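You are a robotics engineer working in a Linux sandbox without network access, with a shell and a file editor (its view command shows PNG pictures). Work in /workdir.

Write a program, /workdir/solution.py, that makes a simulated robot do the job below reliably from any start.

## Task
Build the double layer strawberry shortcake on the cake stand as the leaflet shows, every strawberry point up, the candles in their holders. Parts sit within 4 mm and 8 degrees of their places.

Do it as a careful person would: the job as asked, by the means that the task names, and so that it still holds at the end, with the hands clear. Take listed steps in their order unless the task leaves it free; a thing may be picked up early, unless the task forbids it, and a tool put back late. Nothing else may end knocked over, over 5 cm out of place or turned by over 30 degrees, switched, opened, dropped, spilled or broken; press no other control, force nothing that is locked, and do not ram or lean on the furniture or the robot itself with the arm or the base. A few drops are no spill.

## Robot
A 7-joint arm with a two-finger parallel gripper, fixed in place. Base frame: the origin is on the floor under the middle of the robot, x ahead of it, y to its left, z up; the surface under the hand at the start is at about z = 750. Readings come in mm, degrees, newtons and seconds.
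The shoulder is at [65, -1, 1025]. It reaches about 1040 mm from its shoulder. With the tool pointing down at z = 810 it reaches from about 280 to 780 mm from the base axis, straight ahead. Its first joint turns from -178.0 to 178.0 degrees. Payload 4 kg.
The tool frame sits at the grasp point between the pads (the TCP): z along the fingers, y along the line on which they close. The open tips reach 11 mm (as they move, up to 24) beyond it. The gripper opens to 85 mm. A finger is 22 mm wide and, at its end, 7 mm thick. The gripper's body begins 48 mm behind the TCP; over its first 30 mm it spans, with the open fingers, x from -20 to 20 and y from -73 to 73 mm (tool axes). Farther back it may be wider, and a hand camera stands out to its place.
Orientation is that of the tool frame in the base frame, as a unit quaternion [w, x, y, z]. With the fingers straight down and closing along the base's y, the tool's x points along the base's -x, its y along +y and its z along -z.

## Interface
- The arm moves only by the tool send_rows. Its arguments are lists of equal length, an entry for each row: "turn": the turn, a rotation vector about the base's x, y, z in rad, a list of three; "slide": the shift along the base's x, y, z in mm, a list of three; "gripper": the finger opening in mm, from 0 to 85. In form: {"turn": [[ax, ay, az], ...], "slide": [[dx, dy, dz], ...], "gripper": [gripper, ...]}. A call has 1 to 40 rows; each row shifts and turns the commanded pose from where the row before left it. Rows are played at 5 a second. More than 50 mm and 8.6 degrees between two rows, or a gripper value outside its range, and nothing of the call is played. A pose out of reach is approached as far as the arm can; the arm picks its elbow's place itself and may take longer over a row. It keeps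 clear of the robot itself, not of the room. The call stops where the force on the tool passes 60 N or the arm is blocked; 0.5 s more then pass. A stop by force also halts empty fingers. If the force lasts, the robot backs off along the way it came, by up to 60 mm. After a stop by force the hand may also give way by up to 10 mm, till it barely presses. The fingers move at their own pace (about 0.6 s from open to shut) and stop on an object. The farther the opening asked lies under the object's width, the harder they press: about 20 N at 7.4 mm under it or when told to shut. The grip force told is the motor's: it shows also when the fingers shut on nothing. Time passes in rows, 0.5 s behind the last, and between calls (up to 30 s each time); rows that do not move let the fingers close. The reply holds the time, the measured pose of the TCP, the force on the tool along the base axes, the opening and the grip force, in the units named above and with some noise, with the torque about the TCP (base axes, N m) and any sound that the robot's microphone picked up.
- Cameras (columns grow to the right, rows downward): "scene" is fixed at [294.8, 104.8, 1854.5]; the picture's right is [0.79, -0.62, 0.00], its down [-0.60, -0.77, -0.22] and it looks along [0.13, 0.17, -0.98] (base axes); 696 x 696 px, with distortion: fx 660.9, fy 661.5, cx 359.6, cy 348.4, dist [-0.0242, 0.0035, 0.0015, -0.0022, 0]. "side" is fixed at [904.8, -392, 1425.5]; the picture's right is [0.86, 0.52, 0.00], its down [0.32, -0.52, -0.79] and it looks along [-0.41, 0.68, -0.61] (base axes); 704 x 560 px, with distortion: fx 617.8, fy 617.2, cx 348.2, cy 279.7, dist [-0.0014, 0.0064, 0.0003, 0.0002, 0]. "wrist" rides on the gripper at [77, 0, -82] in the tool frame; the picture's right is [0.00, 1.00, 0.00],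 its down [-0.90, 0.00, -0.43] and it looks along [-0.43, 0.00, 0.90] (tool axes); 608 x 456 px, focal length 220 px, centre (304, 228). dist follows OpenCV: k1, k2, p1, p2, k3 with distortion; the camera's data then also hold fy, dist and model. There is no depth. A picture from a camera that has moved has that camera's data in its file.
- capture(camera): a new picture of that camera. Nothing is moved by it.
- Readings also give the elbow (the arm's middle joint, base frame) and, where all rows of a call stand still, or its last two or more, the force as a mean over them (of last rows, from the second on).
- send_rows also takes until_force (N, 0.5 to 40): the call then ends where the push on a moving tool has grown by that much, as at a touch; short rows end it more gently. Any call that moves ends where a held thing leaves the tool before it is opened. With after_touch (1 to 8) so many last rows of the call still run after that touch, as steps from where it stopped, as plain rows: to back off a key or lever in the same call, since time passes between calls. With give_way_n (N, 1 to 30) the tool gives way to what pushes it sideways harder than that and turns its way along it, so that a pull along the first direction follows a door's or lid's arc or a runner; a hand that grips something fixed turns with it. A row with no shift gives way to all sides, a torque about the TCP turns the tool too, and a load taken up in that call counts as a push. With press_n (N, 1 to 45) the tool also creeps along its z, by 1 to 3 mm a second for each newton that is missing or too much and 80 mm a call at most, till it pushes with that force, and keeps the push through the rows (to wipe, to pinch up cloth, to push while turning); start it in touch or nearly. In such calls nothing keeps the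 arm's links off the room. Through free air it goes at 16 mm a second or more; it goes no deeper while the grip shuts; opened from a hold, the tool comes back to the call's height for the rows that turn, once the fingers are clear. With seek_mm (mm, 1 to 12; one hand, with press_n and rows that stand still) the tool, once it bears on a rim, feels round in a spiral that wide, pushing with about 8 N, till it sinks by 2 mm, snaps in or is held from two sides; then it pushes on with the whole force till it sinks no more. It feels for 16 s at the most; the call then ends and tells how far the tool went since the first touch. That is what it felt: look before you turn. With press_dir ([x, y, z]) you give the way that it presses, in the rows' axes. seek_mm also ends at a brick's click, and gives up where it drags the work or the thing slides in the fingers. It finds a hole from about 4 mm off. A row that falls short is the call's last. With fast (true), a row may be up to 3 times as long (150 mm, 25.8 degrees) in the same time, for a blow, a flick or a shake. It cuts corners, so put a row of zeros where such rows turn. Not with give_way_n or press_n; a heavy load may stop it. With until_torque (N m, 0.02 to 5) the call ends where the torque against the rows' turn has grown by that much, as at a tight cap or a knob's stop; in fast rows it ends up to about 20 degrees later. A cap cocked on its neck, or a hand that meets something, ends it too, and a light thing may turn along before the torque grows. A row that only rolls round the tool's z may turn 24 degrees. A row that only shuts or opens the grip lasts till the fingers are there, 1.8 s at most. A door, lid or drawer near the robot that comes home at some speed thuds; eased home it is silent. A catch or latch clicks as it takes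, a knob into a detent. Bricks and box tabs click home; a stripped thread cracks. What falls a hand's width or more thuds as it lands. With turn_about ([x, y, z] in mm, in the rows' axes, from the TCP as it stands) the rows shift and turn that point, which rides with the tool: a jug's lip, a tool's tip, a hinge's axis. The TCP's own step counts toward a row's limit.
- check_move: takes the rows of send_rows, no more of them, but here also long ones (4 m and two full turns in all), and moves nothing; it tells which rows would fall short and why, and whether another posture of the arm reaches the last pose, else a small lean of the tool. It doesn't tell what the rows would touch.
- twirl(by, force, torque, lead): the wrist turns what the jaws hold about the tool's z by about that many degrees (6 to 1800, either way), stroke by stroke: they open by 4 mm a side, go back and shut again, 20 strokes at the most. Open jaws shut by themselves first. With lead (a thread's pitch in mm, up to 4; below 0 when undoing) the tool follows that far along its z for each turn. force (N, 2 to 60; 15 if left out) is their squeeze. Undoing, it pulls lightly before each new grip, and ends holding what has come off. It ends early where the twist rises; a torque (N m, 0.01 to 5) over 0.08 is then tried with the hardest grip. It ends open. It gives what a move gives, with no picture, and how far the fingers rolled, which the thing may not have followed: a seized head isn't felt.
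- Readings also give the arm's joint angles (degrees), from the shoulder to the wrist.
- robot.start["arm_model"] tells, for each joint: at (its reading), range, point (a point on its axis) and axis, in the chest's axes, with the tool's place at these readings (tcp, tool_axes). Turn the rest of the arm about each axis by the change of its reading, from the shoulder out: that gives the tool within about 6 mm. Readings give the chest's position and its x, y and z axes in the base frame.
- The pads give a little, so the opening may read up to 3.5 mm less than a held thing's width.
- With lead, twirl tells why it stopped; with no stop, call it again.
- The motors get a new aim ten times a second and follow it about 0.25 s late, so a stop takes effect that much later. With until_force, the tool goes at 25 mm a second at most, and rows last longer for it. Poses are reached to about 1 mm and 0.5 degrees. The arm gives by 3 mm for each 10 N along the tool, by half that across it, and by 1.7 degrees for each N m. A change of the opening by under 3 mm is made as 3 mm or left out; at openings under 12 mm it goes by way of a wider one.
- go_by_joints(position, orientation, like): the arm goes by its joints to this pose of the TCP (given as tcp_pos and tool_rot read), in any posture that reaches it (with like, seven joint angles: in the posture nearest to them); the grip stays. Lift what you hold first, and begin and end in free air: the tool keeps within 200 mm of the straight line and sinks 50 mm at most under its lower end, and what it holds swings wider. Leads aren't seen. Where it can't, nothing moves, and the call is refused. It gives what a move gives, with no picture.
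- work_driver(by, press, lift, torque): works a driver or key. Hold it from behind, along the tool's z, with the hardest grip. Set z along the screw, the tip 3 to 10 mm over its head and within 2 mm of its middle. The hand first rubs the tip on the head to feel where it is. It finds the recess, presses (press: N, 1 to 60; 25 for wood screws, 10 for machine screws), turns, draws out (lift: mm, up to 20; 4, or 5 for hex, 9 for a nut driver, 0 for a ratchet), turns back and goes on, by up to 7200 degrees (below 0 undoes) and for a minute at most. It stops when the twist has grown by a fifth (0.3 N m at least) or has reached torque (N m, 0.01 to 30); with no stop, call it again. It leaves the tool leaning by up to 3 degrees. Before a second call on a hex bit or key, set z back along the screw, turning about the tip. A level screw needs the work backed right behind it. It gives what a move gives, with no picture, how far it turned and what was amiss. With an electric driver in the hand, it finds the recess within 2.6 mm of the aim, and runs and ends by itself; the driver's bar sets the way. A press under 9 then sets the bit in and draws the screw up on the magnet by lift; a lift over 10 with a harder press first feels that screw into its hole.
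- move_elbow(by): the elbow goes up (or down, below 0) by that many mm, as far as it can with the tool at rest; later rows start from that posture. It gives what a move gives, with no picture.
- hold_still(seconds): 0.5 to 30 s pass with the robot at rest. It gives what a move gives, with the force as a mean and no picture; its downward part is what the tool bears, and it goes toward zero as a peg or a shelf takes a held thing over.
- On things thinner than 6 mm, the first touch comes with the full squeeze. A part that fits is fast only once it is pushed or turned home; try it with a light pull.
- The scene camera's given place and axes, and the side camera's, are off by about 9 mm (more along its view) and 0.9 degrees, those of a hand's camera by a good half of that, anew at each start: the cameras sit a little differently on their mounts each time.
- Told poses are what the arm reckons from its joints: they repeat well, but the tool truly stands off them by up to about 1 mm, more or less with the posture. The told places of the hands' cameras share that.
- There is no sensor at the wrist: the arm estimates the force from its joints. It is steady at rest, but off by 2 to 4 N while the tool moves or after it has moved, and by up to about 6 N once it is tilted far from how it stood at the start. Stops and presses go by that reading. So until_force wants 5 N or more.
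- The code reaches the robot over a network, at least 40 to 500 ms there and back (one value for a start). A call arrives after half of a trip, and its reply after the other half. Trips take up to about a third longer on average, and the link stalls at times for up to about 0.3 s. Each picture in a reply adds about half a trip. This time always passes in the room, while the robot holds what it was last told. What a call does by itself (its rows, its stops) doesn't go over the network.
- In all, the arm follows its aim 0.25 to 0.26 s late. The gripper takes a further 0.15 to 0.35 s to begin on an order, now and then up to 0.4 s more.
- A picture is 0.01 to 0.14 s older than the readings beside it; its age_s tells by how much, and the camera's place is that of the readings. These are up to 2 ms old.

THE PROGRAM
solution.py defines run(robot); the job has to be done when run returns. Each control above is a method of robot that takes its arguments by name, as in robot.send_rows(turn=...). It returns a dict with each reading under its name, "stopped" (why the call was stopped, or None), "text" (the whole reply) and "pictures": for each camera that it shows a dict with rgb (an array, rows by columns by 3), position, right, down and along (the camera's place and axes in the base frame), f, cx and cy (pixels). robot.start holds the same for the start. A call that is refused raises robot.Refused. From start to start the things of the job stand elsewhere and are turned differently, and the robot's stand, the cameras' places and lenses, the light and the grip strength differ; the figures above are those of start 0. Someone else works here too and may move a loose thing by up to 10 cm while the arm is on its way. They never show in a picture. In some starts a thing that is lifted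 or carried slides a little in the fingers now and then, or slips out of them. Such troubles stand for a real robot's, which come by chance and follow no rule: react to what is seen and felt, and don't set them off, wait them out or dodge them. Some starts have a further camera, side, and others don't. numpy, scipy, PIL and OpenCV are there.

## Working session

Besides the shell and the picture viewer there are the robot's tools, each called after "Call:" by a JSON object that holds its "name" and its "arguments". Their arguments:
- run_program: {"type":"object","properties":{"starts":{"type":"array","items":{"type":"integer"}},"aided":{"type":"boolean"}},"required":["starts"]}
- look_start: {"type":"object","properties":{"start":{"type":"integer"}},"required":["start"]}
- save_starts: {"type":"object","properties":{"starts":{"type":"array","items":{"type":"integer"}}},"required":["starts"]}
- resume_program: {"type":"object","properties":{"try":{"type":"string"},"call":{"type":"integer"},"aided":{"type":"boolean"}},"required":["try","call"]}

Start 0 reads:
time: 0.0
tcp_pos: [130.0, 441.0, 1044.7]
tool_rot: [0.0, 0.001, 1.0, 0.0]
force: [0.0, 0.0, 0.0]
torque: [0.0, 0.0, 0.0]
width: 85.1
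grip_force: 0.1
joint angles: [77.7, 19.5, -4.4, 82.9, 1.5, 77.6, 97.8]
elbow: [95.1, 136.0, 1422.0]
chest position: [0.1, 0.0, 1024.7]
chest axes: [[1.0, 0.0, 0.0], [0.0, 1.0, 0.0], [0.0, 0.0, 1.0]]
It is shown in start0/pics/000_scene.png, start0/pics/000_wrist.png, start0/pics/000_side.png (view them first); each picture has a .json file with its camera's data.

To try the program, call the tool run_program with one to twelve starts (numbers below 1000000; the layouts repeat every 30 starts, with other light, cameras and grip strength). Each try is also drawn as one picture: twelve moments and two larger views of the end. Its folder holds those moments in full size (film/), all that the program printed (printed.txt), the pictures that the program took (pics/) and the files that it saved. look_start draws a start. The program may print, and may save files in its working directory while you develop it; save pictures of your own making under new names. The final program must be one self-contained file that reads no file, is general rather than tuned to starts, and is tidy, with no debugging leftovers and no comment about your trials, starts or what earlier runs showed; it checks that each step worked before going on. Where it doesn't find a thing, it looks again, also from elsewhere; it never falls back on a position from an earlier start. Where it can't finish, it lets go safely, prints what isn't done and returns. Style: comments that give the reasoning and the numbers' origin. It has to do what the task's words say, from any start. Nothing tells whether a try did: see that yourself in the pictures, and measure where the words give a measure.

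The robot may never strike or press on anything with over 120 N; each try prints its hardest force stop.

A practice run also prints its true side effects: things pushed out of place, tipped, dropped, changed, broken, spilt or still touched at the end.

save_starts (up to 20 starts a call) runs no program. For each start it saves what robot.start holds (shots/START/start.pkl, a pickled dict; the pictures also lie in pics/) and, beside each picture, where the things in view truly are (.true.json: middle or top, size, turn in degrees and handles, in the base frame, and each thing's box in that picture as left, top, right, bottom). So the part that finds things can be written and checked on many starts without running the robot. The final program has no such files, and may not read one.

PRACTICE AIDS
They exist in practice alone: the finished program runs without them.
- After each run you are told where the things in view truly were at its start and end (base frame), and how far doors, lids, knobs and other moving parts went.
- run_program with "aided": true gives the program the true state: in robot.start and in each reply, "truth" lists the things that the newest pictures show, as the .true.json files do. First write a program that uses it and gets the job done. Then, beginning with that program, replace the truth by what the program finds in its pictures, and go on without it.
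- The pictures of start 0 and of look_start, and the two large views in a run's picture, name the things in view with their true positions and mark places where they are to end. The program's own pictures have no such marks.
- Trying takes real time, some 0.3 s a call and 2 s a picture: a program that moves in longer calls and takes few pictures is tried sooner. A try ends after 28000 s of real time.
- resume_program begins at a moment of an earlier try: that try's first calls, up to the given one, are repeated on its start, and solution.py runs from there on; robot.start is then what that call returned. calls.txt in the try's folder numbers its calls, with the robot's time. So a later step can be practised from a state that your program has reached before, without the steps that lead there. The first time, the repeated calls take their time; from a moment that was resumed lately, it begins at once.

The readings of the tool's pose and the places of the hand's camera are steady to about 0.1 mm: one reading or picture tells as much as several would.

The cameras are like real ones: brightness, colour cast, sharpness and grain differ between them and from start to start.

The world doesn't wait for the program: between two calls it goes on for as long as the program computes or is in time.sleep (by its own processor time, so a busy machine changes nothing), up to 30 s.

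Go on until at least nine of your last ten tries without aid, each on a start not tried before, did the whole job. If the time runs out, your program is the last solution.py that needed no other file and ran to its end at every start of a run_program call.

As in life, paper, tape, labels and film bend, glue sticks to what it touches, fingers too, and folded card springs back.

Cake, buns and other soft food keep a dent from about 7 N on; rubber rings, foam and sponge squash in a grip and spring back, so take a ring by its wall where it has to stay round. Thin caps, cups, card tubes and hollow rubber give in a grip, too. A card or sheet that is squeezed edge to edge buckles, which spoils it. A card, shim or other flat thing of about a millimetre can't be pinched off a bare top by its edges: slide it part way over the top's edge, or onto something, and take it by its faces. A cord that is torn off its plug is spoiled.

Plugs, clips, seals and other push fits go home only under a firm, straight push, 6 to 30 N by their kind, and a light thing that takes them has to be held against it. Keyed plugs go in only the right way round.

```bash
cd /workdir; ls -laR . | head -50; cat start0/pics/*.json; nproc; free -g; python3 -c "import cv2, scipy, numpy; print(cv2.__version__, scipy.__version__, numpy.__version__)"
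```

```text
.:
total 16
drwxr-xr-x  4 agent agent 4096 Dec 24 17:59 .
drwxr-xr-x 22 root  root  4096 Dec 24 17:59 ..
drwxr-xr-x  2 agent agent 4096 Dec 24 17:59 pics
drwxr-xr-x  3 agent agent 4096 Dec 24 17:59 start0

./pics:
total 8
drwxr-xr-x 2 agent agent 4096 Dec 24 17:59 .
drwxr-xr-x 4 agent agent 4096 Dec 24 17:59 ..

./start0:
total 12
drwxr-xr-x 3 agent agent 4096 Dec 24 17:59 .
drwxr-xr-x 4 agent agent 4096 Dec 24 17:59 ..
drwxr-xr-x 2 agent agent 4096 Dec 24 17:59 pics

./start0/pics:
total 1712
drwxr-xr-x 2 agent agent   4096 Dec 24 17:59 .
drwxr-xr-x 3 agent agent   4096 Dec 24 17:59 ..
-rw-r--r-- 1 agent agent    275 Jan  1  1970 000_scene.json
-rw-r--r-- 1 agent agent 763397 Jan  1  1970 000_scene.png
-rw-r--r-- 1 agent agent    274 Jan  1  1970 000_side.json
-rw-r--r-- 1 agent agent 522942 Jan  1  1970 000_side.png
-rw-r--r-- 1 agent agent    193 Jan  1  1970 000_wrist.json
-rw-r--r-- 1 agent agent 438466 Jan  1  1970 000_wrist.png
{"position": [294.8, 104.8, 1854.5], "right": [0.7877, -0.6161, 0.0], "down": [-0.6012, -0.7686, -0.2187], "along": [0.1347, 0.1723, -0.9758], "f": 660.9, "cx": 359.6, "cy": 348.4, "fy": 661.5, "dist": [-0.0242, 0.0035, 0.0015, -0.0022, 0], "model": "radial", "age_s": 0.038}{"position": [904.8, -392.0, 1425.5], "right": [0.8559, 0.5172, 0.0], "down": [0.3169, -0.5245, -0.7902], "along": [-0.4087, 0.6764, -0.6128], "f": 617.8, "cx": 348.2, "cy": 279.7, "fy": 617.2, "dist": [-0.0014, 0.0064, 0.0003, 0.0002, 0], "model": "radial", "age_s": 0.053}{"position": [53.4, 441.0, 1126.7], "right": [0.0006, 1.0, -0.0008], "down": [0.9026, -0.0001, 0.4304], "along": [0.4304, -0.001, -0.9026], "f": 220.1, "cx": 304.0, "cy": 228.0, "age_s": 0.038}2
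               total        used        free      shared  buff/cache   available
Mem:               3           0           3           0           0           3
Swap:              0           0           0
4.12.0 1.16.1 2.3.5
```

View /workdir/start0/pics/000_scene.png

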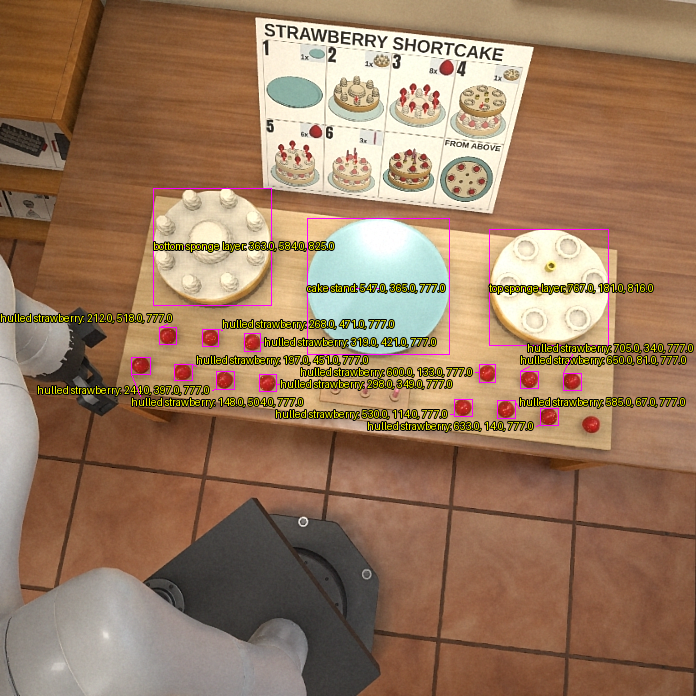

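View /workdir/start0/pics/000_wrist.png

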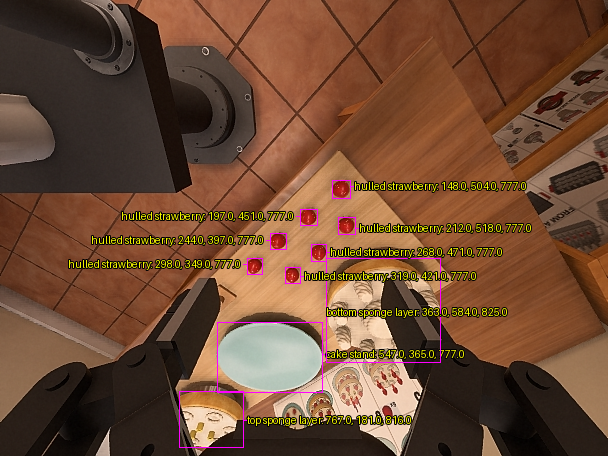

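View /workdir/start0/pics/000_side.png

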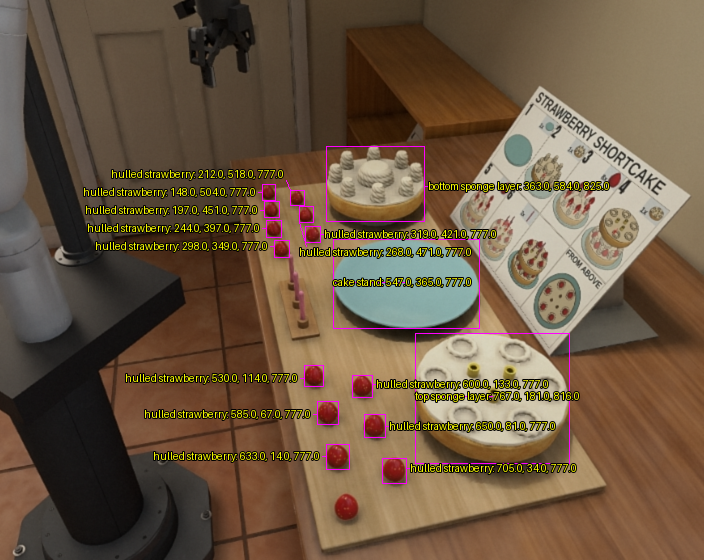

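Call:
{"name": "save_starts", "arguments": {"starts": [0,1,2,3,4,5,6,7,8,9,10,11,12,13,14,15,16,17,18,19]}}

```text
shots/0: start.pkl, pics/000_scene.true.json, pics/000_wrist.true.json, pics/000_side.true.json
shots/1: start.pkl, pics/000_scene.true.json, pics/000_wrist.true.json, pics/000_side.true.json
shots/2: start.pkl, pics/000_scene.true.json, pics/000_wrist.true.json, pics/000_side.true.json
shots/3: start.pkl, pics/000_scene.true.json, pics/000_wrist.true.json, pics/000_side.true.json
shots/4: start.pkl, pics/000_scene.true.json, pics/000_wrist.true.json, pics/000_side.true.json
shots/5: start.pkl, pics/000_scene.true.json, pics/000_wrist.true.json, pics/000_side.true.json
shots/6: start.pkl, pics/000_scene.true.json, pics/000_wrist.true.json, pics/000_side.true.json
shots/7: start.pkl, pics/000_scene.true.json, pics/000_wrist.true.json, pics/000_side.true.json
shots/8: start.pkl, pics/000_scene.true.json, pics/000_wrist.true.json, pics/000_side.true.json
shots/9: start.pkl, pics/000_scene.true.json, pics/000_wrist.true.json, pics/000_side.true.json
shots/10: start.pkl, pics/000_scene.true.json, pics/000_wrist.true.json, pics/000_side.true.json
shots/11: start.pkl, pics/000_scene.true.json, pics/000_wrist.true.json, pics/000_side.true.json
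shots/12: start.pkl, pics/000_scene.true.json, pics/000_wrist.true.json, pics/000_side.true.json
shots/13: start.pkl, pics/000_scene.true.json, pics/000_wrist.true.json, pics/000_side.true.json
shots/14: start.pkl, pics/000_scene.true.json, pics/000_wrist.true.json, pics/000_side.true.json
shots/15: start.pkl, pics/000_scene.true.json, pics/000_wrist.true.json, pics/000_side.true.json
shots/16: start.pkl, pics/000_scene.true.json, pics/000_wrist.true.json, pics/000_side.true.json
shots/17: start.pkl, pics/000_scene.true.json, pics/000_wrist.true.json, pics/000_side.true.json
shots/18: start.pkl, pics/000_scene.true.json, pics/000_wrist.true.json, pics/000_side.true.json
shots/19: start.pkl, pics/000_scene.true.json, pics/000_wrist.true.json, pics/000_side.true.json
```

```bash
cd /workdir; ls -R shots/0; for c in scene wrist side; do python3 -c "
import json
d=json.load(open('shots/0/pics/000_$c.true.json'))
print(type(d))
for x in (d if isinstance(d,list) else d.items()): print(x)
"; done; python3 -c "
import pickle
d=pickle.load(open('shots/0/start.pkl','rb'))
for k,v in d.items():
    if k!='pictures': print(k,':',v)
for k,v in d['pictures'].items(): print(k,{a:(b if a!='rgb' else b.shape) for a,b in v.items()})
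"
```

```text
shots/0:
pics
start.pkl

shots/0/pics:
000_scene.json
000_scene.png
000_scene.true.json
000_side.json
000_side.png
000_side.true.json
000_wrist.json
000_wrist.png
000_wrist.true.json
<class 'dict'>
('time_s', 0.0)
('things', [{'name': 'cake stand', 'centre': [547.0, 365.0, 777.0], 'size': [244.0, 244.0, 30.0], 'yaw': -45.0, 'tilt': 0, 'foot_top_z': [762.0, 792.0], 'box': [307, 218, 449, 354]}, {'name': 'bottom sponge layer', 'centre': [363.0, 584.0, 825.0], 'size': [195.0, 195.0, 71.0], 'yaw': -35.0, 'tilt': 0, 'foot_top_z': [790.0, 861.0], 'box': [153, 188, 271, 305]}, {'name': 'top sponge layer', 'centre': [767.0, 181.0, 816.0], 'size': [195.0, 195.0, 53.0], 'yaw': -35.0, 'tilt': 0, 'foot_top_z': [790.0, 843.0], 'box': [489, 229, 608, 345]}, {'name': 'hulled strawberry', 'centre': [298.0, 349.0, 777.0], 'size': [28.0, 28.0, 30.0], 'yaw': -45.0, 'tilt': 0, 'foot_top_z': [762.0, 792.0], 'box': [259, 374, 276, 391]}, {'name': 'hulled strawberry', 'centre': [319.0, 421.0, 777.0], 'size': [28.0, 28.0, 30.0], 'yaw': 2.0, 'tilt': 0, 'foot_top_z': [762.0, 792.0], 'box': [244, 333, 260, 351]}, {'name': 'hulled strawberry', 'centre': [244.0, 397.0, 777.0], 'size': [28.0, 28.0, 30.0], 'yaw': 49.0, 'tilt': 0, 'foot_top_z': [762.0, 792.0], 'box': [216, 371, 234, 389]}, {'name': 'hulled strawberry', 'centre': [268.0, 471.0, 777.0], 'size': [28.0, 28.0, 30.0], 'yaw': 96.0, 'tilt': 0, 'foot_top_z': [762.0, 792.0], 'box': [202, 329, 218, 346]}, {'name': 'hulled strawberry', 'centre': [197.0, 451.0, 777.0], 'size': [28.0, 28.0, 30.0], 'yaw': 143.0, 'tilt': 0, 'foot_top_z': [762.0, 792.0], 'box': [174, 364, 192, 380]}, {'name': 'hulled strawberry', 'centre': [212.0, 518.0, 777.0], 'size': [28.0, 28.0, 30.0], 'yaw': -170.0, 'tilt': 0, 'foot_top_z': [762.0, 792.0], 'box': [159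, 327, 176, 344]}, {'name': 'hulled strawberry', 'centre': [148.0, 504.0, 777.0], 'size': [28.0, 28.0, 30.0], 'yaw': -123.0, 'tilt': 0, 'foot_top_z': [762.0, 792.0], 'box': [131, 357, 150, 374]}, {'name': 'hulled strawberry', 'centre': [530.0, 114.0, 777.0], 'size': [28.0, 28.0, 30.0], 'yaw': -76.0, 'tilt': 0, 'foot_top_z': [762.0, 792.0], 'box': [454, 399, 472, 416]}, {'name': 'hulled strawberry', 'centre': [600.0, 133.0, 777.0], 'size': [28.0, 28.0, 30.0], 'yaw': -29.0, 'tilt': 0, 'foot_top_z': [762.0, 792.0], 'box': [479, 364, 495, 382]}, {'name': 'hulled strawberry', 'centre': [585.0, 67.0, 777.0], 'size': [28.0, 28.0, 30.0], 'yaw': 18.0, 'tilt': 0, 'foot_top_z': [762.0, 792.0], 'box': [497, 400, 515, 418]}, {'name': 'hulled strawberry', 'centre': [650.0, 81.0, 777.0], 'size': [28.0, 28.0, 30.0], 'yaw': 65.0, 'tilt': 0, 'foot_top_z': [762.0, 792.0], 'box': [520, 371, 538, 388]}, {'name': 'hulled strawberry', 'centre': [633.0, 14.0, 777.0], 'size': [28.0, 28.0, 30.0], 'yaw': 112.0, 'tilt': 0, 'foot_top_z': [762.0, 792.0], 'box': [540, 408, 558, 425]}, {'name': 'hulled strawberry', 'centre': [705.0, 34.0, 777.0], 'size': [28.0, 28.0, 30.0], 'yaw': 159.0, 'tilt': 0, 'foot_top_z': [762.0, 792.0], 'box': [563, 373, 581, 390]}])
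<class 'dict'>
('time_s', 0.0)
('things', [{'name': 'cake stand', 'centre': [547.0, 365.0, 777.0], 'size': [244.0, 244.0, 30.0], 'yaw': -45.0, 'tilt': 0, 'foot_top_z': [762.0, 792.0], 'box': [217, 322, 322, 392]}, {'name': 'bottom sponge layer', 'centre': [363.0, 584.0, 825.0], 'size': [195.0, 195.0, 71.0], 'yaw': -35.0, 'tilt': 0, 'foot_top_z': [790.0, 861.0], 'box': [326, 258, 440, 362]}, {'name': 'top sponge layer', 'centre': [767.0, 181.0, 816.0], 'size': [195.0, 195.0, 53.0], 'yaw': -35.0, 'tilt': 0, 'foot_top_z': [790.0, 843.0], 'box': [179, 391, 243, 447]}, {'name': 'hulled strawberry', 'centre': [298.0, 349.0, 777.0], 'size': [28.0, 28.0, 30.0], 'yaw': -45.0, 'tilt': 0, 'foot_top_z': [762.0, 792.0], 'box': [247, 258, 262, 274]}, {'name': 'hulled strawberry', 'centre': [319.0, 421.0, 777.0], 'size': [28.0, 28.0, 30.0], 'yaw': 2.0, 'tilt': 0, 'foot_top_z': [762.0, 792.0], 'box': [285, 267, 300, 283]}, {'name': 'hulled strawberry', 'centre': [244.0, 397.0, 777.0], 'size': [28.0, 28.0, 30.0], 'yaw': 49.0, 'tilt': 0, 'foot_top_z': [762.0, 792.0], 'box': [270, 233, 286, 249]}, {'name': 'hulled strawberry', 'centre': [268.0, 471.0, 777.0], 'size': [28.0, 28.0, 30.0], 'yaw': 96.0, 'tilt': 0, 'foot_top_z': [762.0, 792.0], 'box': [311, 244, 326, 261]}, {'name': 'hulled strawberry', 'centre': [197.0, 451.0, 777.0], 'size': [28.0, 28.0, 30.0], 'yaw': 143.0, 'tilt': 0, 'foot_top_z': [762.0, 792.0], 'box': [300, 209, 317, 225]}, {'name': 'hulled strawberry', 'centre': [212.0, 518.0, 777.0], 'size': [28.0, 28.0, 30.0], 'yaw': -170.0, 'tilt': 0, 'foot_top_z': [762.0, 792.0], 'box': [338, 217, 355, 234]}, {'name': 'hulled strawberry', 'centre': [148.0, 504.0, 777.0], 'size': [28.0, 28.0, 30.0], 'yaw': -123.0, 'tilt': 0, 'foot_top_z': [762.0, 792.0], 'box': [332, 180, 350, 198]},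 {'name': 'hulled strawberry', 'centre': [530.0, 114.0, 777.0], 'size': [28.0, 28.0, 30.0], 'yaw': -76.0, 'tilt': 0, 'foot_top_z': [762.0, 792.0]}, {'name': 'hulled strawberry', 'centre': [600.0, 133.0, 777.0], 'size': [28.0, 28.0, 30.0], 'yaw': -29.0, 'tilt': 0, 'foot_top_z': [762.0, 792.0]}, {'name': 'hulled strawberry', 'centre': [585.0, 67.0, 777.0], 'size': [28.0, 28.0, 30.0], 'yaw': 18.0, 'tilt': 0, 'foot_top_z': [762.0, 792.0]}, {'name': 'hulled strawberry', 'centre': [650.0, 81.0, 777.0], 'size': [28.0, 28.0, 30.0], 'yaw': 65.0, 'tilt': 0, 'foot_top_z': [762.0, 792.0]}, {'name': 'hulled strawberry', 'centre': [633.0, 14.0, 777.0], 'size': [28.0, 28.0, 30.0], 'yaw': 112.0, 'tilt': 0, 'foot_top_z': [762.0, 792.0]}, {'name': 'hulled strawberry', 'centre': [705.0, 34.0, 777.0], 'size': [28.0, 28.0, 30.0], 'yaw': 159.0, 'tilt': 0, 'foot_top_z': [762.0, 792.0]}])
<class 'dict'>
('time_s', 0.0)
('things', [{'name': 'cake stand', 'centre': [547.0, 365.0, 777.0], 'size': [244.0, 244.0, 30.0], 'yaw': -45.0, 'tilt': 0, 'foot_top_z': [762.0, 792.0], 'box': [333, 239, 479, 328]}, {'name': 'bottom sponge layer', 'centre': [363.0, 584.0, 825.0], 'size': [195.0, 195.0, 71.0], 'yaw': -35.0, 'tilt': 0, 'foot_top_z': [790.0, 861.0], 'box': [326, 146, 424, 221]}, {'name': 'top sponge layer', 'centre': [767.0, 181.0, 816.0], 'size': [195.0, 195.0, 53.0], 'yaw': -35.0, 'tilt': 0, 'foot_top_z': [790.0, 843.0], 'box': [415, 333, 569, 463]}, {'name': 'hulled strawberry', 'centre': [298.0, 349.0, 777.0], 'size': [28.0, 28.0, 30.0], 'yaw': -45.0, 'tilt': 0, 'foot_top_z': [762.0, 792.0], 'box': [274, 240, 289, 257]}, {'name': 'hulled strawberry', 'centre': [319.0, 421.0, 777.0], 'size': [28.0, 28.0, 30.0], 'yaw': 2.0, 'tilt': 0, 'foot_top_z': [762.0, 792.0], 'box': [305, 226, 320, 242]}, {'name':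 'hulled strawberry', 'centre': [244.0, 397.0, 777.0], 'size': [28.0, 28.0, 30.0], 'yaw': 49.0, 'tilt': 0, 'foot_top_z': [762.0, 792.0], 'box': [266, 220, 281, 237]}, {'name': 'hulled strawberry', 'centre': [268.0, 471.0, 777.0], 'size': [28.0, 28.0, 30.0], 'yaw': 96.0, 'tilt': 0, 'foot_top_z': [762.0, 792.0], 'box': [299, 206, 313, 222]}, {'name': 'hulled strawberry', 'centre': [197.0, 451.0, 777.0], 'size': [28.0, 28.0, 30.0], 'yaw': 143.0, 'tilt': 0, 'foot_top_z': [762.0, 792.0], 'box': [264, 201, 279, 217]}, {'name': 'hulled strawberry', 'centre': [212.0, 518.0, 777.0], 'size': [28.0, 28.0, 30.0], 'yaw': -170.0, 'tilt': 0, 'foot_top_z': [762.0, 792.0], 'box': [290, 190, 304, 205]}, {'name': 'hulled strawberry', 'centre': [148.0, 504.0, 777.0], 'size': [28.0, 28.0, 30.0], 'yaw': -123.0, 'tilt': 0, 'foot_top_z': [762.0, 792.0], 'box': [262, 184, 275, 200]}, {'name': 'hulled strawberry', 'centre': [530.0, 114.0, 777.0], 'size': [28.0, 28.0, 30.0], 'yaw': -76.0, 'tilt': 0, 'foot_top_z': [762.0, 792.0], 'box': [304, 365, 323, 386]}, {'name': 'hulled strawberry', 'centre': [600.0, 133.0, 777.0], 'size': [28.0, 28.0, 30.0], 'yaw': -29.0, 'tilt': 0, 'foot_top_z': [762.0, 792.0], 'box': [352, 375, 372, 397]}, {'name': 'hulled strawberry', 'centre': [585.0, 67.0, 777.0], 'size': [28.0, 28.0, 30.0], 'yaw': 18.0, 'tilt': 0, 'foot_top_z': [762.0, 792.0], 'box': [317, 401, 338, 424]}, {'name': 'hulled strawberry', 'centre': [650.0, 81.0, 777.0], 'size': [28.0, 28.0, 30.0], 'yaw': 65.0, 'tilt': 0, 'foot_top_z': [762.0, 792.0], 'box': [364, 414, 385, 437]}, {'name': 'hulled strawberry', 'centre': [633.0, 14.0, 777.0], 'size': [28.0, 28.0, 30.0], 'yaw': 112.0, 'tilt': 0, 'foot_top_z': [762.0, 792.0], 'box': [326, 444, 349, 469]}, {'name': 'hulled strawberry', 'centre': [705.0, 34.0,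 777.0], 'size': [28.0, 28.0, 30.0], 'yaw': 159.0, 'tilt': 0, 'foot_top_z': [762.0, 792.0], 'box': [382, 458, 406, 483]}])
stopped : None
text : time: 0.0
tcp_pos: [130.0, 441.0, 1044.7]
tool_rot: [0.0, 0.001, 1.0, 0.0]
force: [0.0, 0.0, 0.0]
torque: [0.0, 0.0, 0.0]
width: 85.1
grip_force: 0.1
joint angles: [77.7, 19.5, -4.4, 82.9, 1.5, 77.6, 97.8]
elbow: [95.1, 136.0, 1422.0]
chest position: [0.1, 0.0, 1024.7]
chest axes: [[1.0, 0.0, 0.0], [0.0, 1.0, 0.0], [0.0, 0.0, 1.0]]
time : 0.0
tcp_pos : [130.0, 441.0, 1044.7]
tool_rot : [0.0, 0.001, 1.0, 0.0]
force : [0.0, 0.0, 0.0]
torque : [0.0, 0.0, 0.0]
width : 85.1
grip_force : 0.1
joint angles : [77.7, 19.5, -4.4, 82.9, 1.5, 77.6, 97.8]
elbow : [95.1, 136.0, 1422.0]
chest position : [0.1, 0.0, 1024.7]
chest axes : [[1.0, 0.0, 0.0], [0.0, 1.0, 0.0], [0.0, 0.0, 1.0]]
arm_model : {'at': [77.74, 19.52, -4.38, 82.93, 1.49, 77.61, 97.75], 'range': [[-175.0, 175.0], [-126.0, 126.0], [-175.0, 175.0], [2.0, 145.0], [-175.0, 175.0], [-117.0, 117.0], [-175.0, 175.0]], 'point': [[60.0, 0.0, -128.4], [65.3, -1.1, 0.0], [86.4, 66.2, 198.3], [95.0, 135.8, 396.8], [116.4, 338.3, 352.2], [130.3, 440.9, 329.5], [130.1, 440.9, 162.0]], 'axis': [[0.0, 0.0, 1.0], [-0.9772, 0.2124, 0.0], [-0.071, -0.3264, -0.9426], [-0.9896, 0.1414, 0.0255], [-0.1328, -0.9677, 0.2145], [-0.9907, 0.1359, 0.0001], [0.0001, -0.0002, 1.0]], 'slides': [False, False, False, False, False, False, False], 'tcp': [130.1, 441.0, 20.0], 'tool_axes': [[-1.0, 0.0011, 0.0001], [0.001, 1.0, 0.0002], [-0.0001, 0.0002, -1.0]]}
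scene {'position': array([ 294.8,  104.8, 1854.5]), 'right': array([ 0.7877, -0.6161,  0.    ]), 'down': array([-0.6012, -0.7686, -0.2187]), 'along': array([ 0.1347,  0.1723, -0.9758]), 'f': 660.9, 'cx': 359.6, 'cy': 348.4, 'fy': 661.5, 'dist': array([-0.0242,  0.0035,  0.0015, -0.0022,  0.    ]), 'model': 'radial', 'age_s': 0.038, 'rgb': (696, 696, 3)}
wrist {'position': array([  53.4,  441. , 1126.7]), 'right': array([ 6.e-04,  1.e+00, -8.e-04]), 'down': array([ 9.026e-01, -1.000e-04,  4.304e-01]), 'along': array([ 0.4304, -0.001 , -0.9026]), 'f': 220.1, 'cx': 304.0, 'cy': 228.0, 'age_s': 0.038, 'rgb': (456, 608, 3)}
side {'position': array([ 904.8, -392. , 1425.5]), 'right': array([0.8559, 0.5172, 0.    ]), 'down': array([ 0.3169, -0.5245, -0.7902]), 'along': array([-0.4087,  0.6764, -0.6128]), 'f': 617.8, 'cx': 348.2, 'cy': 279.7, 'fy': 617.2, 'dist': array([-0.0014,  0.0064,  0.0003,  0.0002,  0.    ]), 'model': 'radial', 'age_s': 0.053, 'rgb': (560, 704, 3)}
```

```bash
cd /workdir; mkdir -p view; python3 -c "
from PIL import Image
import glob
ims=[Image.open(f'shots/{i}/pics/000_scene.png') for i in range(20)]
print([i.size for i in ims])
for k in range(0,20,6):
    S=Image.new('RGB',(3*640,2*640))
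    for j,im in enumerate(ims[k:k+6]):
        S.paste(im.resize((640,640)),((j%3)*640,(j//3)*640))
    S.save(f'view/sc{k}.png')
im=Image.open('shots/0/pics/000_scene.png').crop((240,0,550,230)).resize((1550,1150),Image.LANCZOS); im.save('view/leaf.png')
"
```

```text
[(696, 696), (696, 696), (696, 696), (696, 696), (696, 696), (696, 696), (696, 696), (696, 696), (696, 696), (696, 696), (696, 696), (696, 696), (696, 696), (696, 696), (696, 696), (696, 696), (696, 696), (696, 696), (696, 696), (696, 696)]
```

View /workdir/view/leaf.png

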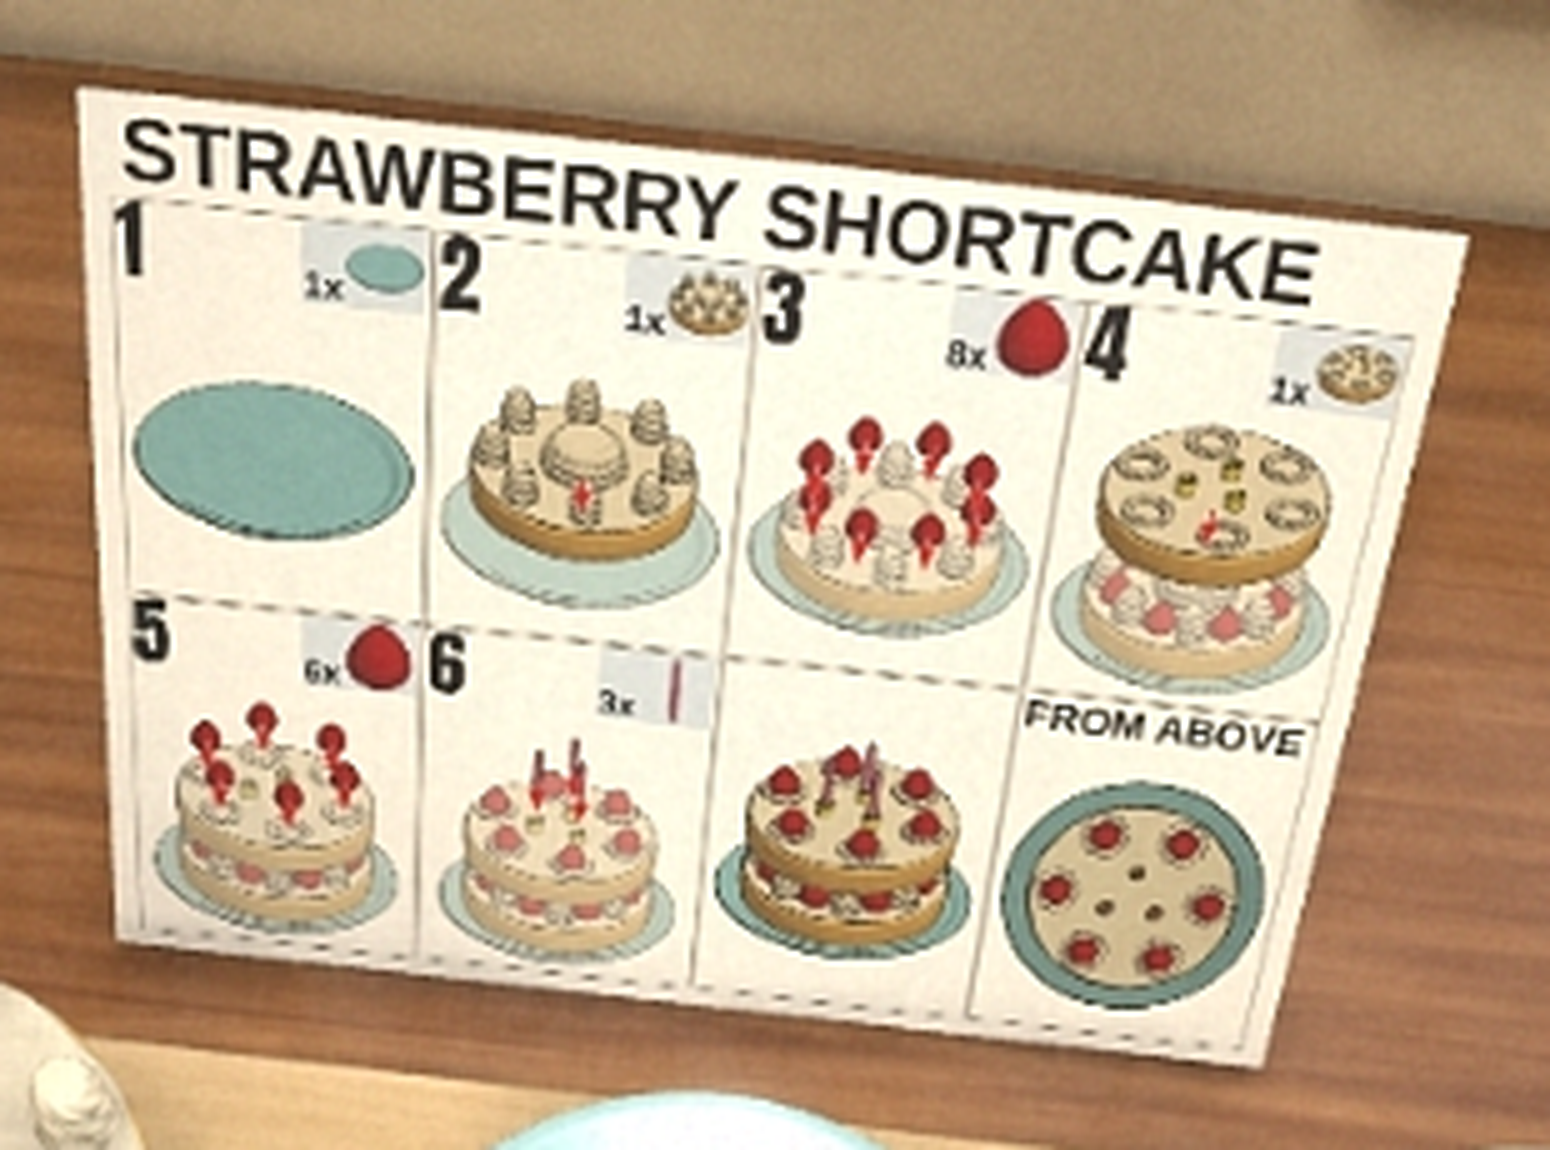

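View /workdir/view/sc0.png

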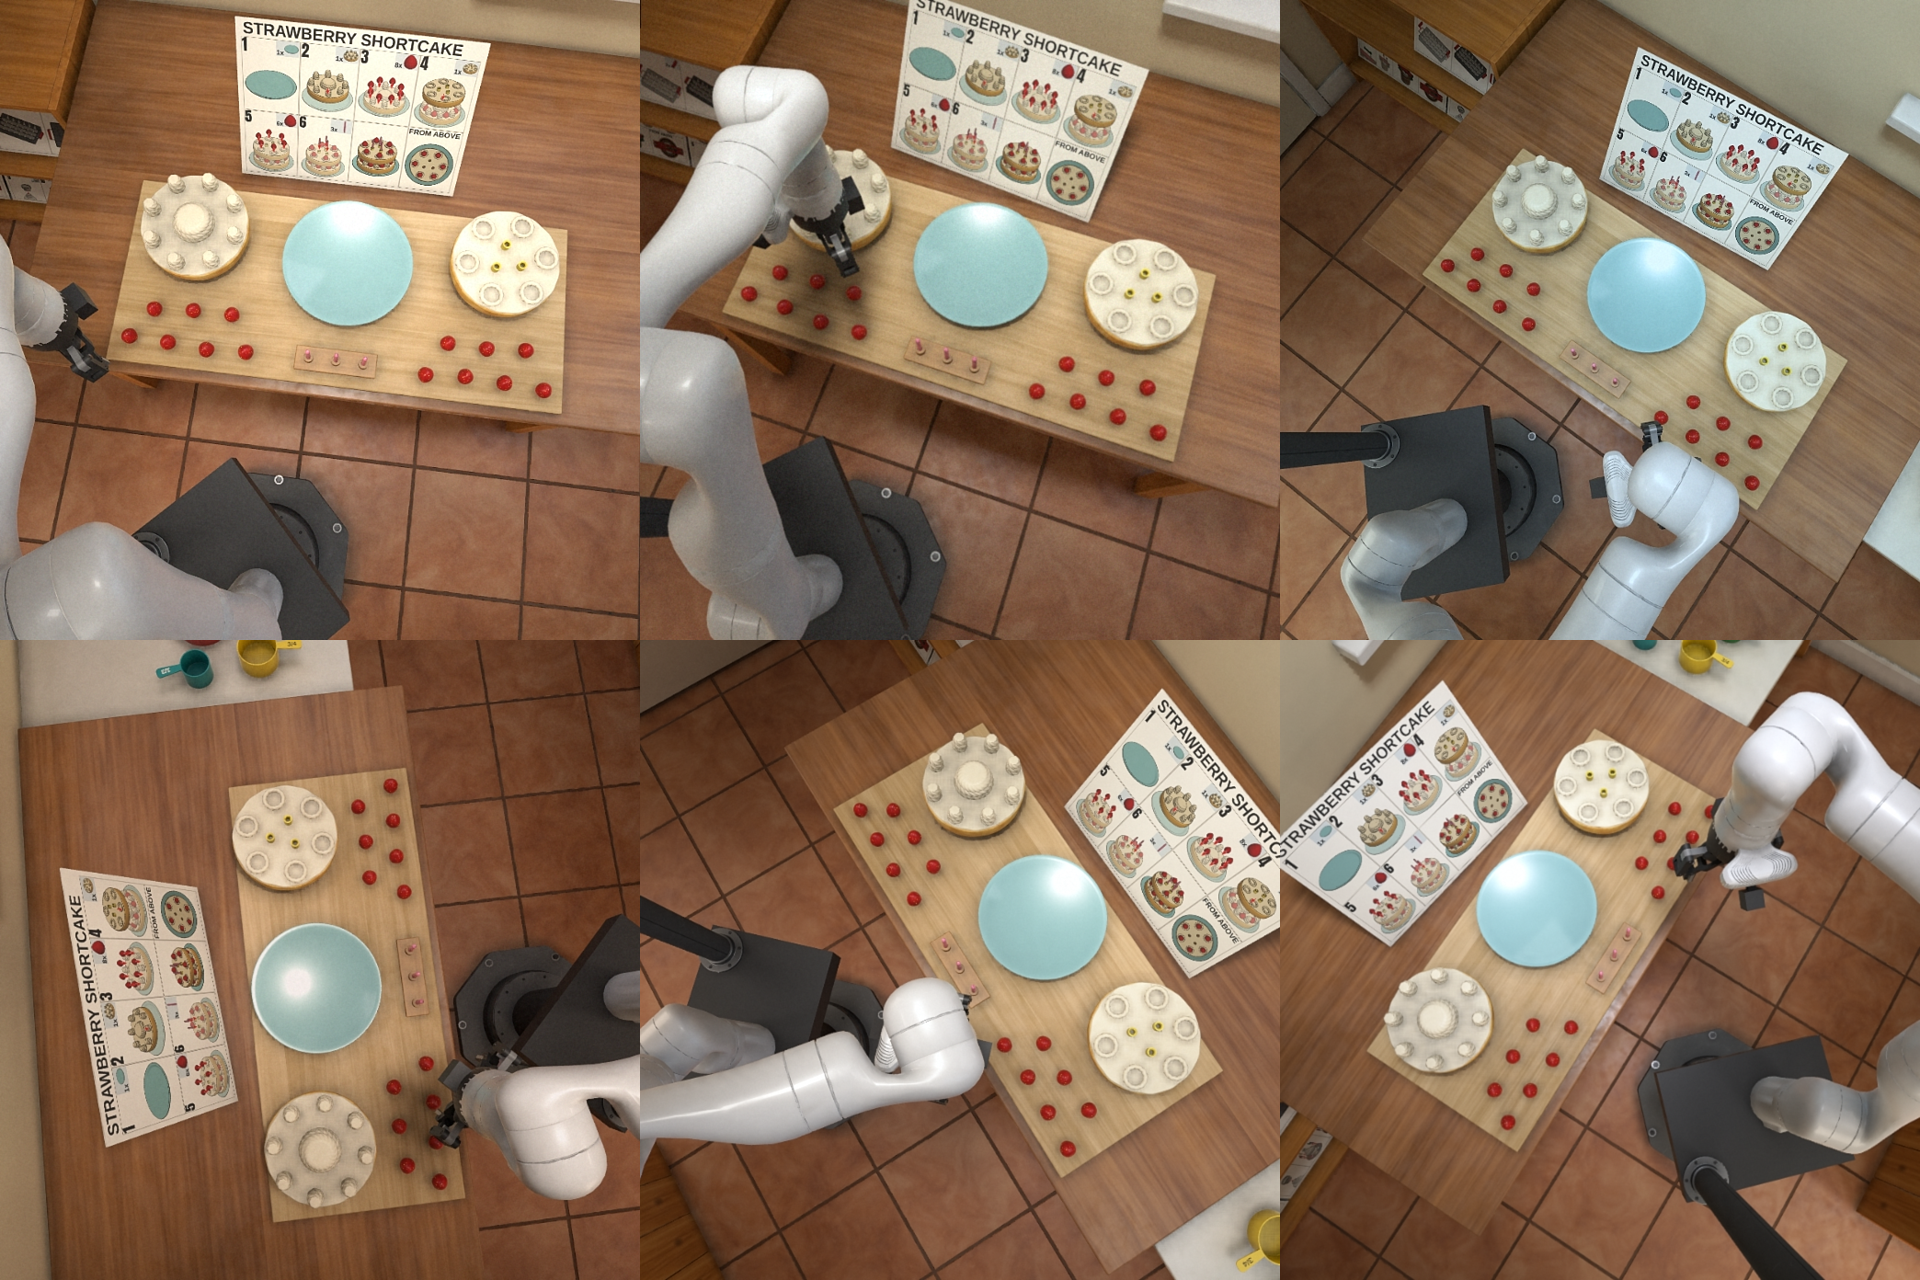

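View /workdir/view/sc6.png

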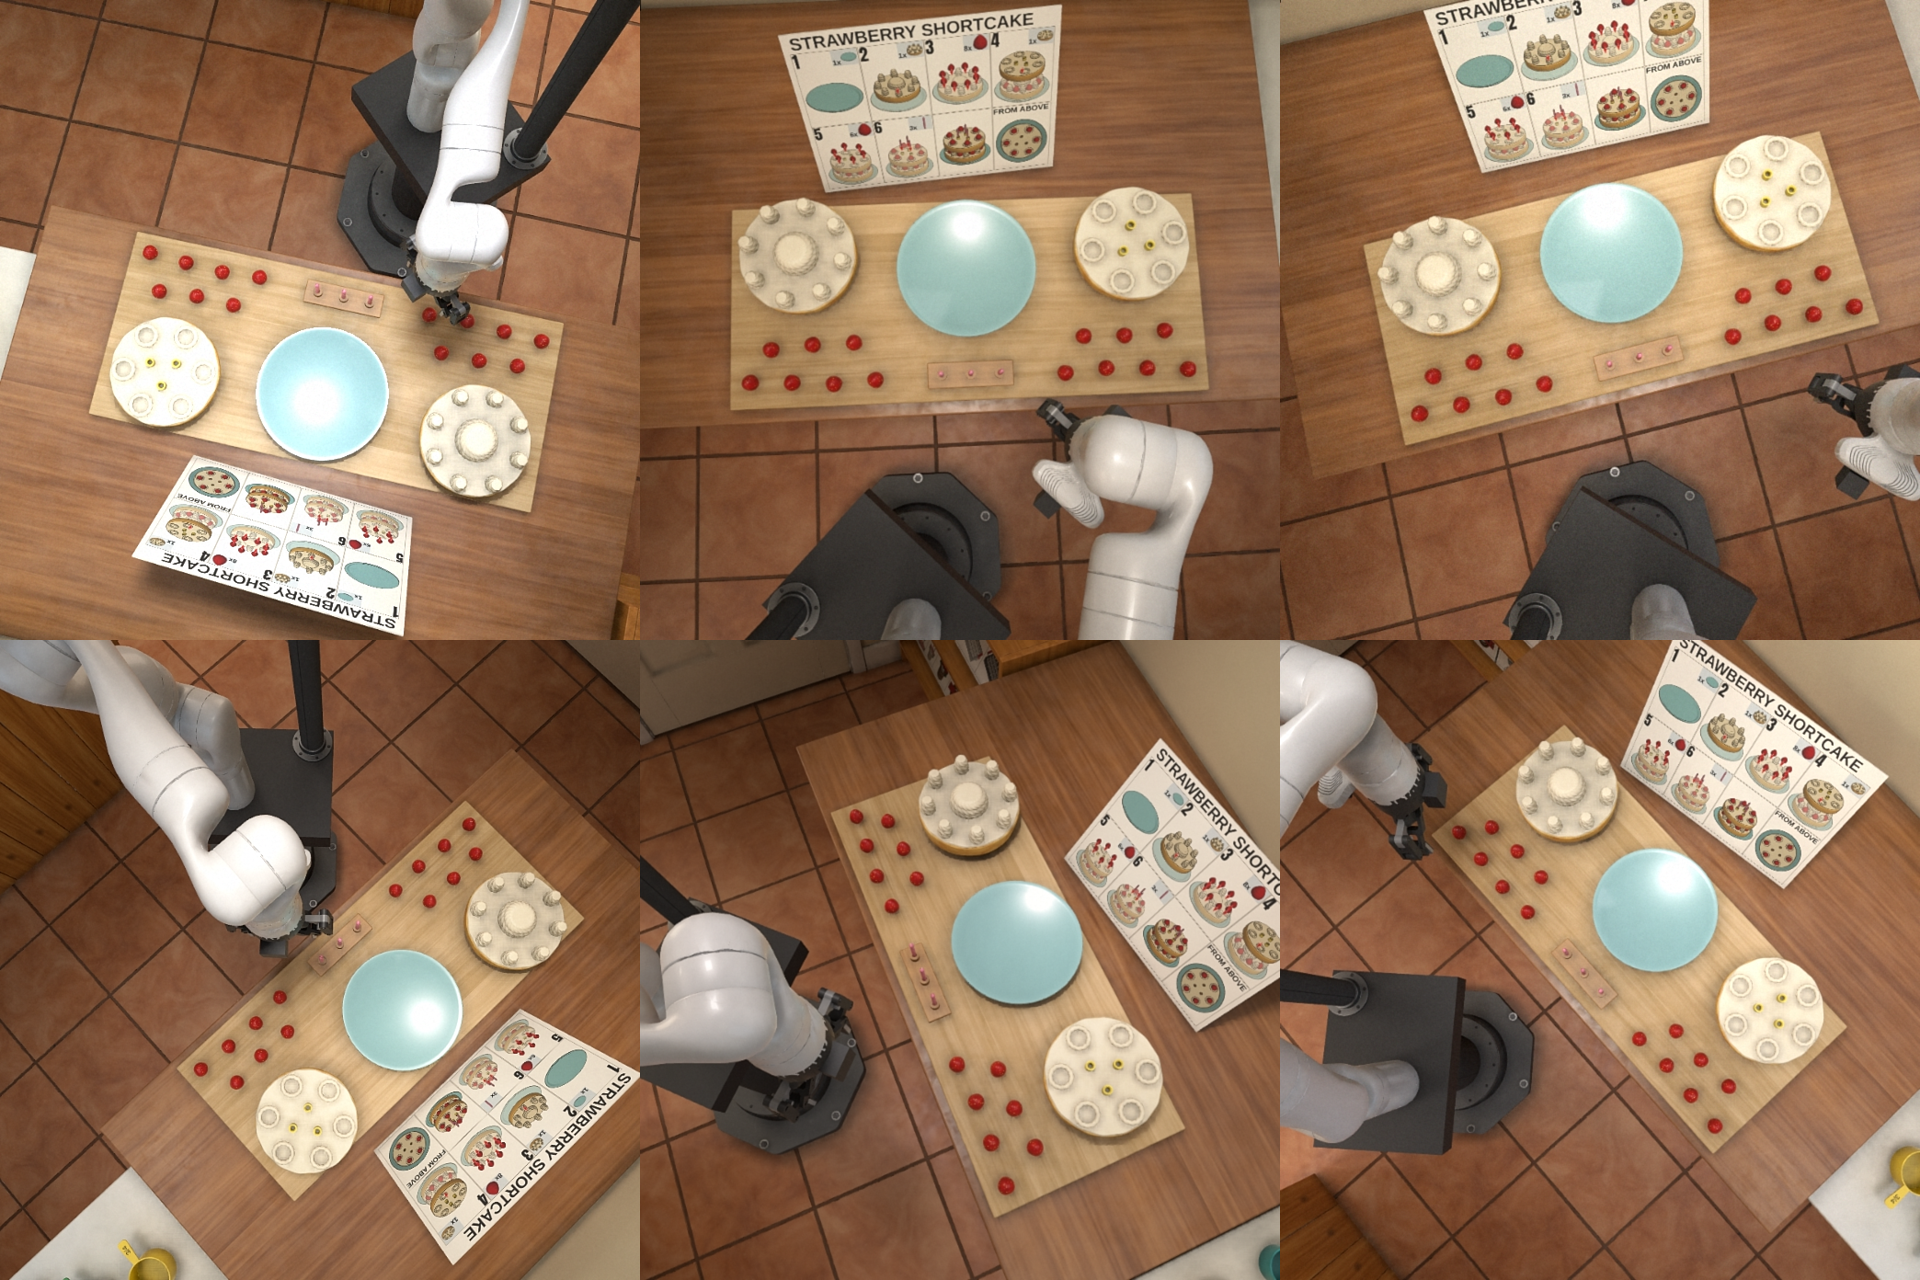

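```bash
cd /workdir; python3 -c "
import json,pickle,numpy as np
for i in range(20):
    d=json.load(open(f'shots/{i}/pics/000_scene.true.json'))['things']
    s=pickle.load(open(f'shots/{i}/start.pkl','rb'))
    T={t['name']:t for t in d}
    print(i,[ (n[:6],T[n]['centre'],T[n]['yaw']) for n in T if 'straw' not in n], set(T)-{'cake stand','bottom sponge layer','top sponge layer','hulled strawberry'},s['tcp_pos'],s['tool_rot'],len(d))
"
python3 -c "
from PIL import Image
ims=[Image.open(f'shots/{i}/pics/000_side.png') for i in range(20)]
for k in range(0,12,6):
    S=Image.new('RGB',(3*640,2*510))
    for j,im in enumerate(ims[k:k+6]):
        S.paste(im.resize((640,510)),((j%3)*640,(j//3)*510))
    S.save(f'view/sd{k}.png')
"
```

```text
0 [('cake s', [547.0, 365.0, 777.0], -45.0), ('bottom', [363.0, 584.0, 825.0], -35.0), ('top sp', [767.0, 181.0, 816.0], -35.0)] set() [130.0, 441.0, 1044.7] [0.0, 0.001, 1.0, 0.0] 16
1 [('cake s', [544.0, 365.0, 777.0], -45.0), ('bottom', [361.0, 585.0, 825.0], -35.0), ('top sp', [763.0, 181.0, 816.0], -35.0)] set() [326.2, 401.9, 1010.8] [0.0, 0.0, 1.0, 0.0] 16
2 [('cake s', [532.0, 380.0, 777.0], -44.0), ('bottom', [346.0, 597.0, 825.0], -34.0), ('top sp', [753.0, 198.0, 816.0], -34.0)] set() [471.3, 49.0, 1017.6] [0.0, 0.0, 1.0, 0.0] 16
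3 [('cake s', [547.0, 365.0, 777.0], -45.0), ('bottom', [363.0, 584.0, 825.0], -35.0), ('top sp', [767.0, 181.0, 816.0], -35.0)] set() [288.0, 358.1, 1070.4] [0.0, 0.0, 1.0, 0.001] 16
4 [('cake s', [547.0, 365.0, 777.0], -45.0), ('bottom', [363.0, 584.0, 825.0], -35.0), ('top sp', [767.0, 181.0, 816.0], -35.0)] set() [453.0, 81.7, 1034.3] [0.001, -0.002, 1.0, -0.002] 16
5 [('cake s', [539.0, 379.0, 777.0], -45.0), ('bottom', [355.0, 598.0, 825.0], -35.0), ('top sp', [758.0, 195.0, 816.0], -35.0)] set() [451.1, 85.7, 1083.8] [-0.001, -0.001, 1.0, -0.001] 16
6 [('cake s', [547.0, 365.0, 777.0], -45.0), ('bottom', [363.0, 584.0, 825.0], -35.0), ('top sp', [767.0, 181.0, 816.0], -35.0)] set() [319.9, 330.6, 1022.8] [0.0, -0.001, 1.0, 0.0] 16
7 [('cake s', [570.0, 347.0, 777.0], -45.0), ('bottom', [387.0, 567.0, 825.0], -35.0), ('top sp', [788.0, 163.0, 816.0], -35.0)] set() [457.7, 43.2, 1029.3] [0.0, 0.0, 1.0, 0.0] 16
8 [('cake s', [535.0, 376.0, 777.0], -45.0), ('bottom', [351.0, 595.0, 825.0], -35.0), ('top sp', [755.0, 192.0, 816.0], -35.0)] set() [459.6, -21.4, 1063.0] [0.001, 0.001, 1.0, 0.0] 16
9 [('cake s', [534.0, 375.0, 777.0], -45.0), ('bottom', [350.0, 594.0, 825.0], -35.0), ('top sp', [754.0, 192.0, 816.0], -35.0)] set() [430.9, 159.9, 1095.6] [0.0, 0.0, 1.0, -0.001] 16
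10 [('cake s', [556.0, 353.0, 777.0], -45.0), ('bottom', [372.0, 572.0, 825.0], -35.0), ('top sp', [775.0, 170.0, 816.0], -35.0)] set() [420.0, -2.9, 1106.3] [0.0, 0.001, 1.0, 0.001] 16
11 [('cake s', [547.0, 365.0, 777.0], -45.0), ('bottom', [363.0, 584.0, 825.0], -35.0), ('top sp', [767.0, 181.0, 816.0], -35.0)] set() [193.5, 417.6, 1080.6] [0.001, 0.0, 1.0, 0.0] 16
12 [('cake s', [547.0, 365.0, 777.0], -45.0), ('bottom', [363.0, 584.0, 825.0], -35.0), ('top sp', [767.0, 181.0, 816.0], -35.0)] set() [458.5, 34.8, 1111.8] [0.001, 0.0, 1.0, -0.001] 16
13 [('cake s', [547.0, 365.0, 777.0], -45.0), ('bottom', [363.0, 584.0, 825.0], -35.0), ('top sp', [767.0, 181.0, 816.0], -35.0)] set() [381.4, 257.4, 1118.3] [0.0, 0.0, 1.0, 0.0] 16
14 [('cake s', [545.0, 370.0, 777.0], -45.0), ('bottom', [361.0, 588.0, 825.0], -35.0), ('top sp', [765.0, 187.0, 816.0], -35.0)] set() [409.1, 96.1, 1119.1] [0.0, 0.0, 1.0, 0.0] 16
15 [('cake s', [541.0, 374.0, 777.0], -46.0), ('bottom', [361.0, 596.0, 825.0], -36.0), ('top sp', [758.0, 186.0, 816.0], -36.0)] set() [452.9, -79.4, 1061.4] [0.0, 0.0, 1.0, 0.0] 16
16 [('cake s', [547.0, 365.0, 777.0], -45.0), ('bottom', [363.0, 584.0, 825.0], -35.0), ('top sp', [767.0, 181.0, 816.0], -35.0)] set() [167.8, 435.0, 1080.5] [0.0, 0.0, 1.0, 0.0] 16
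17 [('cake s', [547.0, 365.0, 777.0], -45.0), ('bottom', [363.0, 584.0, 825.0], -35.0), ('top sp', [767.0, 181.0, 816.0], -35.0)] set() [463.8, 283.0, 1029.5] [0.0, 0.0, 1.0, 0.0] 16
18 [('cake s', [547.0, 365.0, 777.0], -45.0), ('bottom', [363.0, 584.0, 825.0], -35.0), ('top sp', [767.0, 181.0, 816.0], -35.0)] set() [465.6, 280.0, 1038.0] [0.0, 0.0, 1.0, 0.0] 16
19 [('cake s', [547.0, 365.0, 777.0], -45.0), ('bottom', [363.0, 584.0, 825.0], -35.0), ('top sp', [767.0, 181.0, 816.0], -35.0)] set() [163.0, 430.1, 1072.7] [0.0, 0.0, 1.0, 0.0] 16
```

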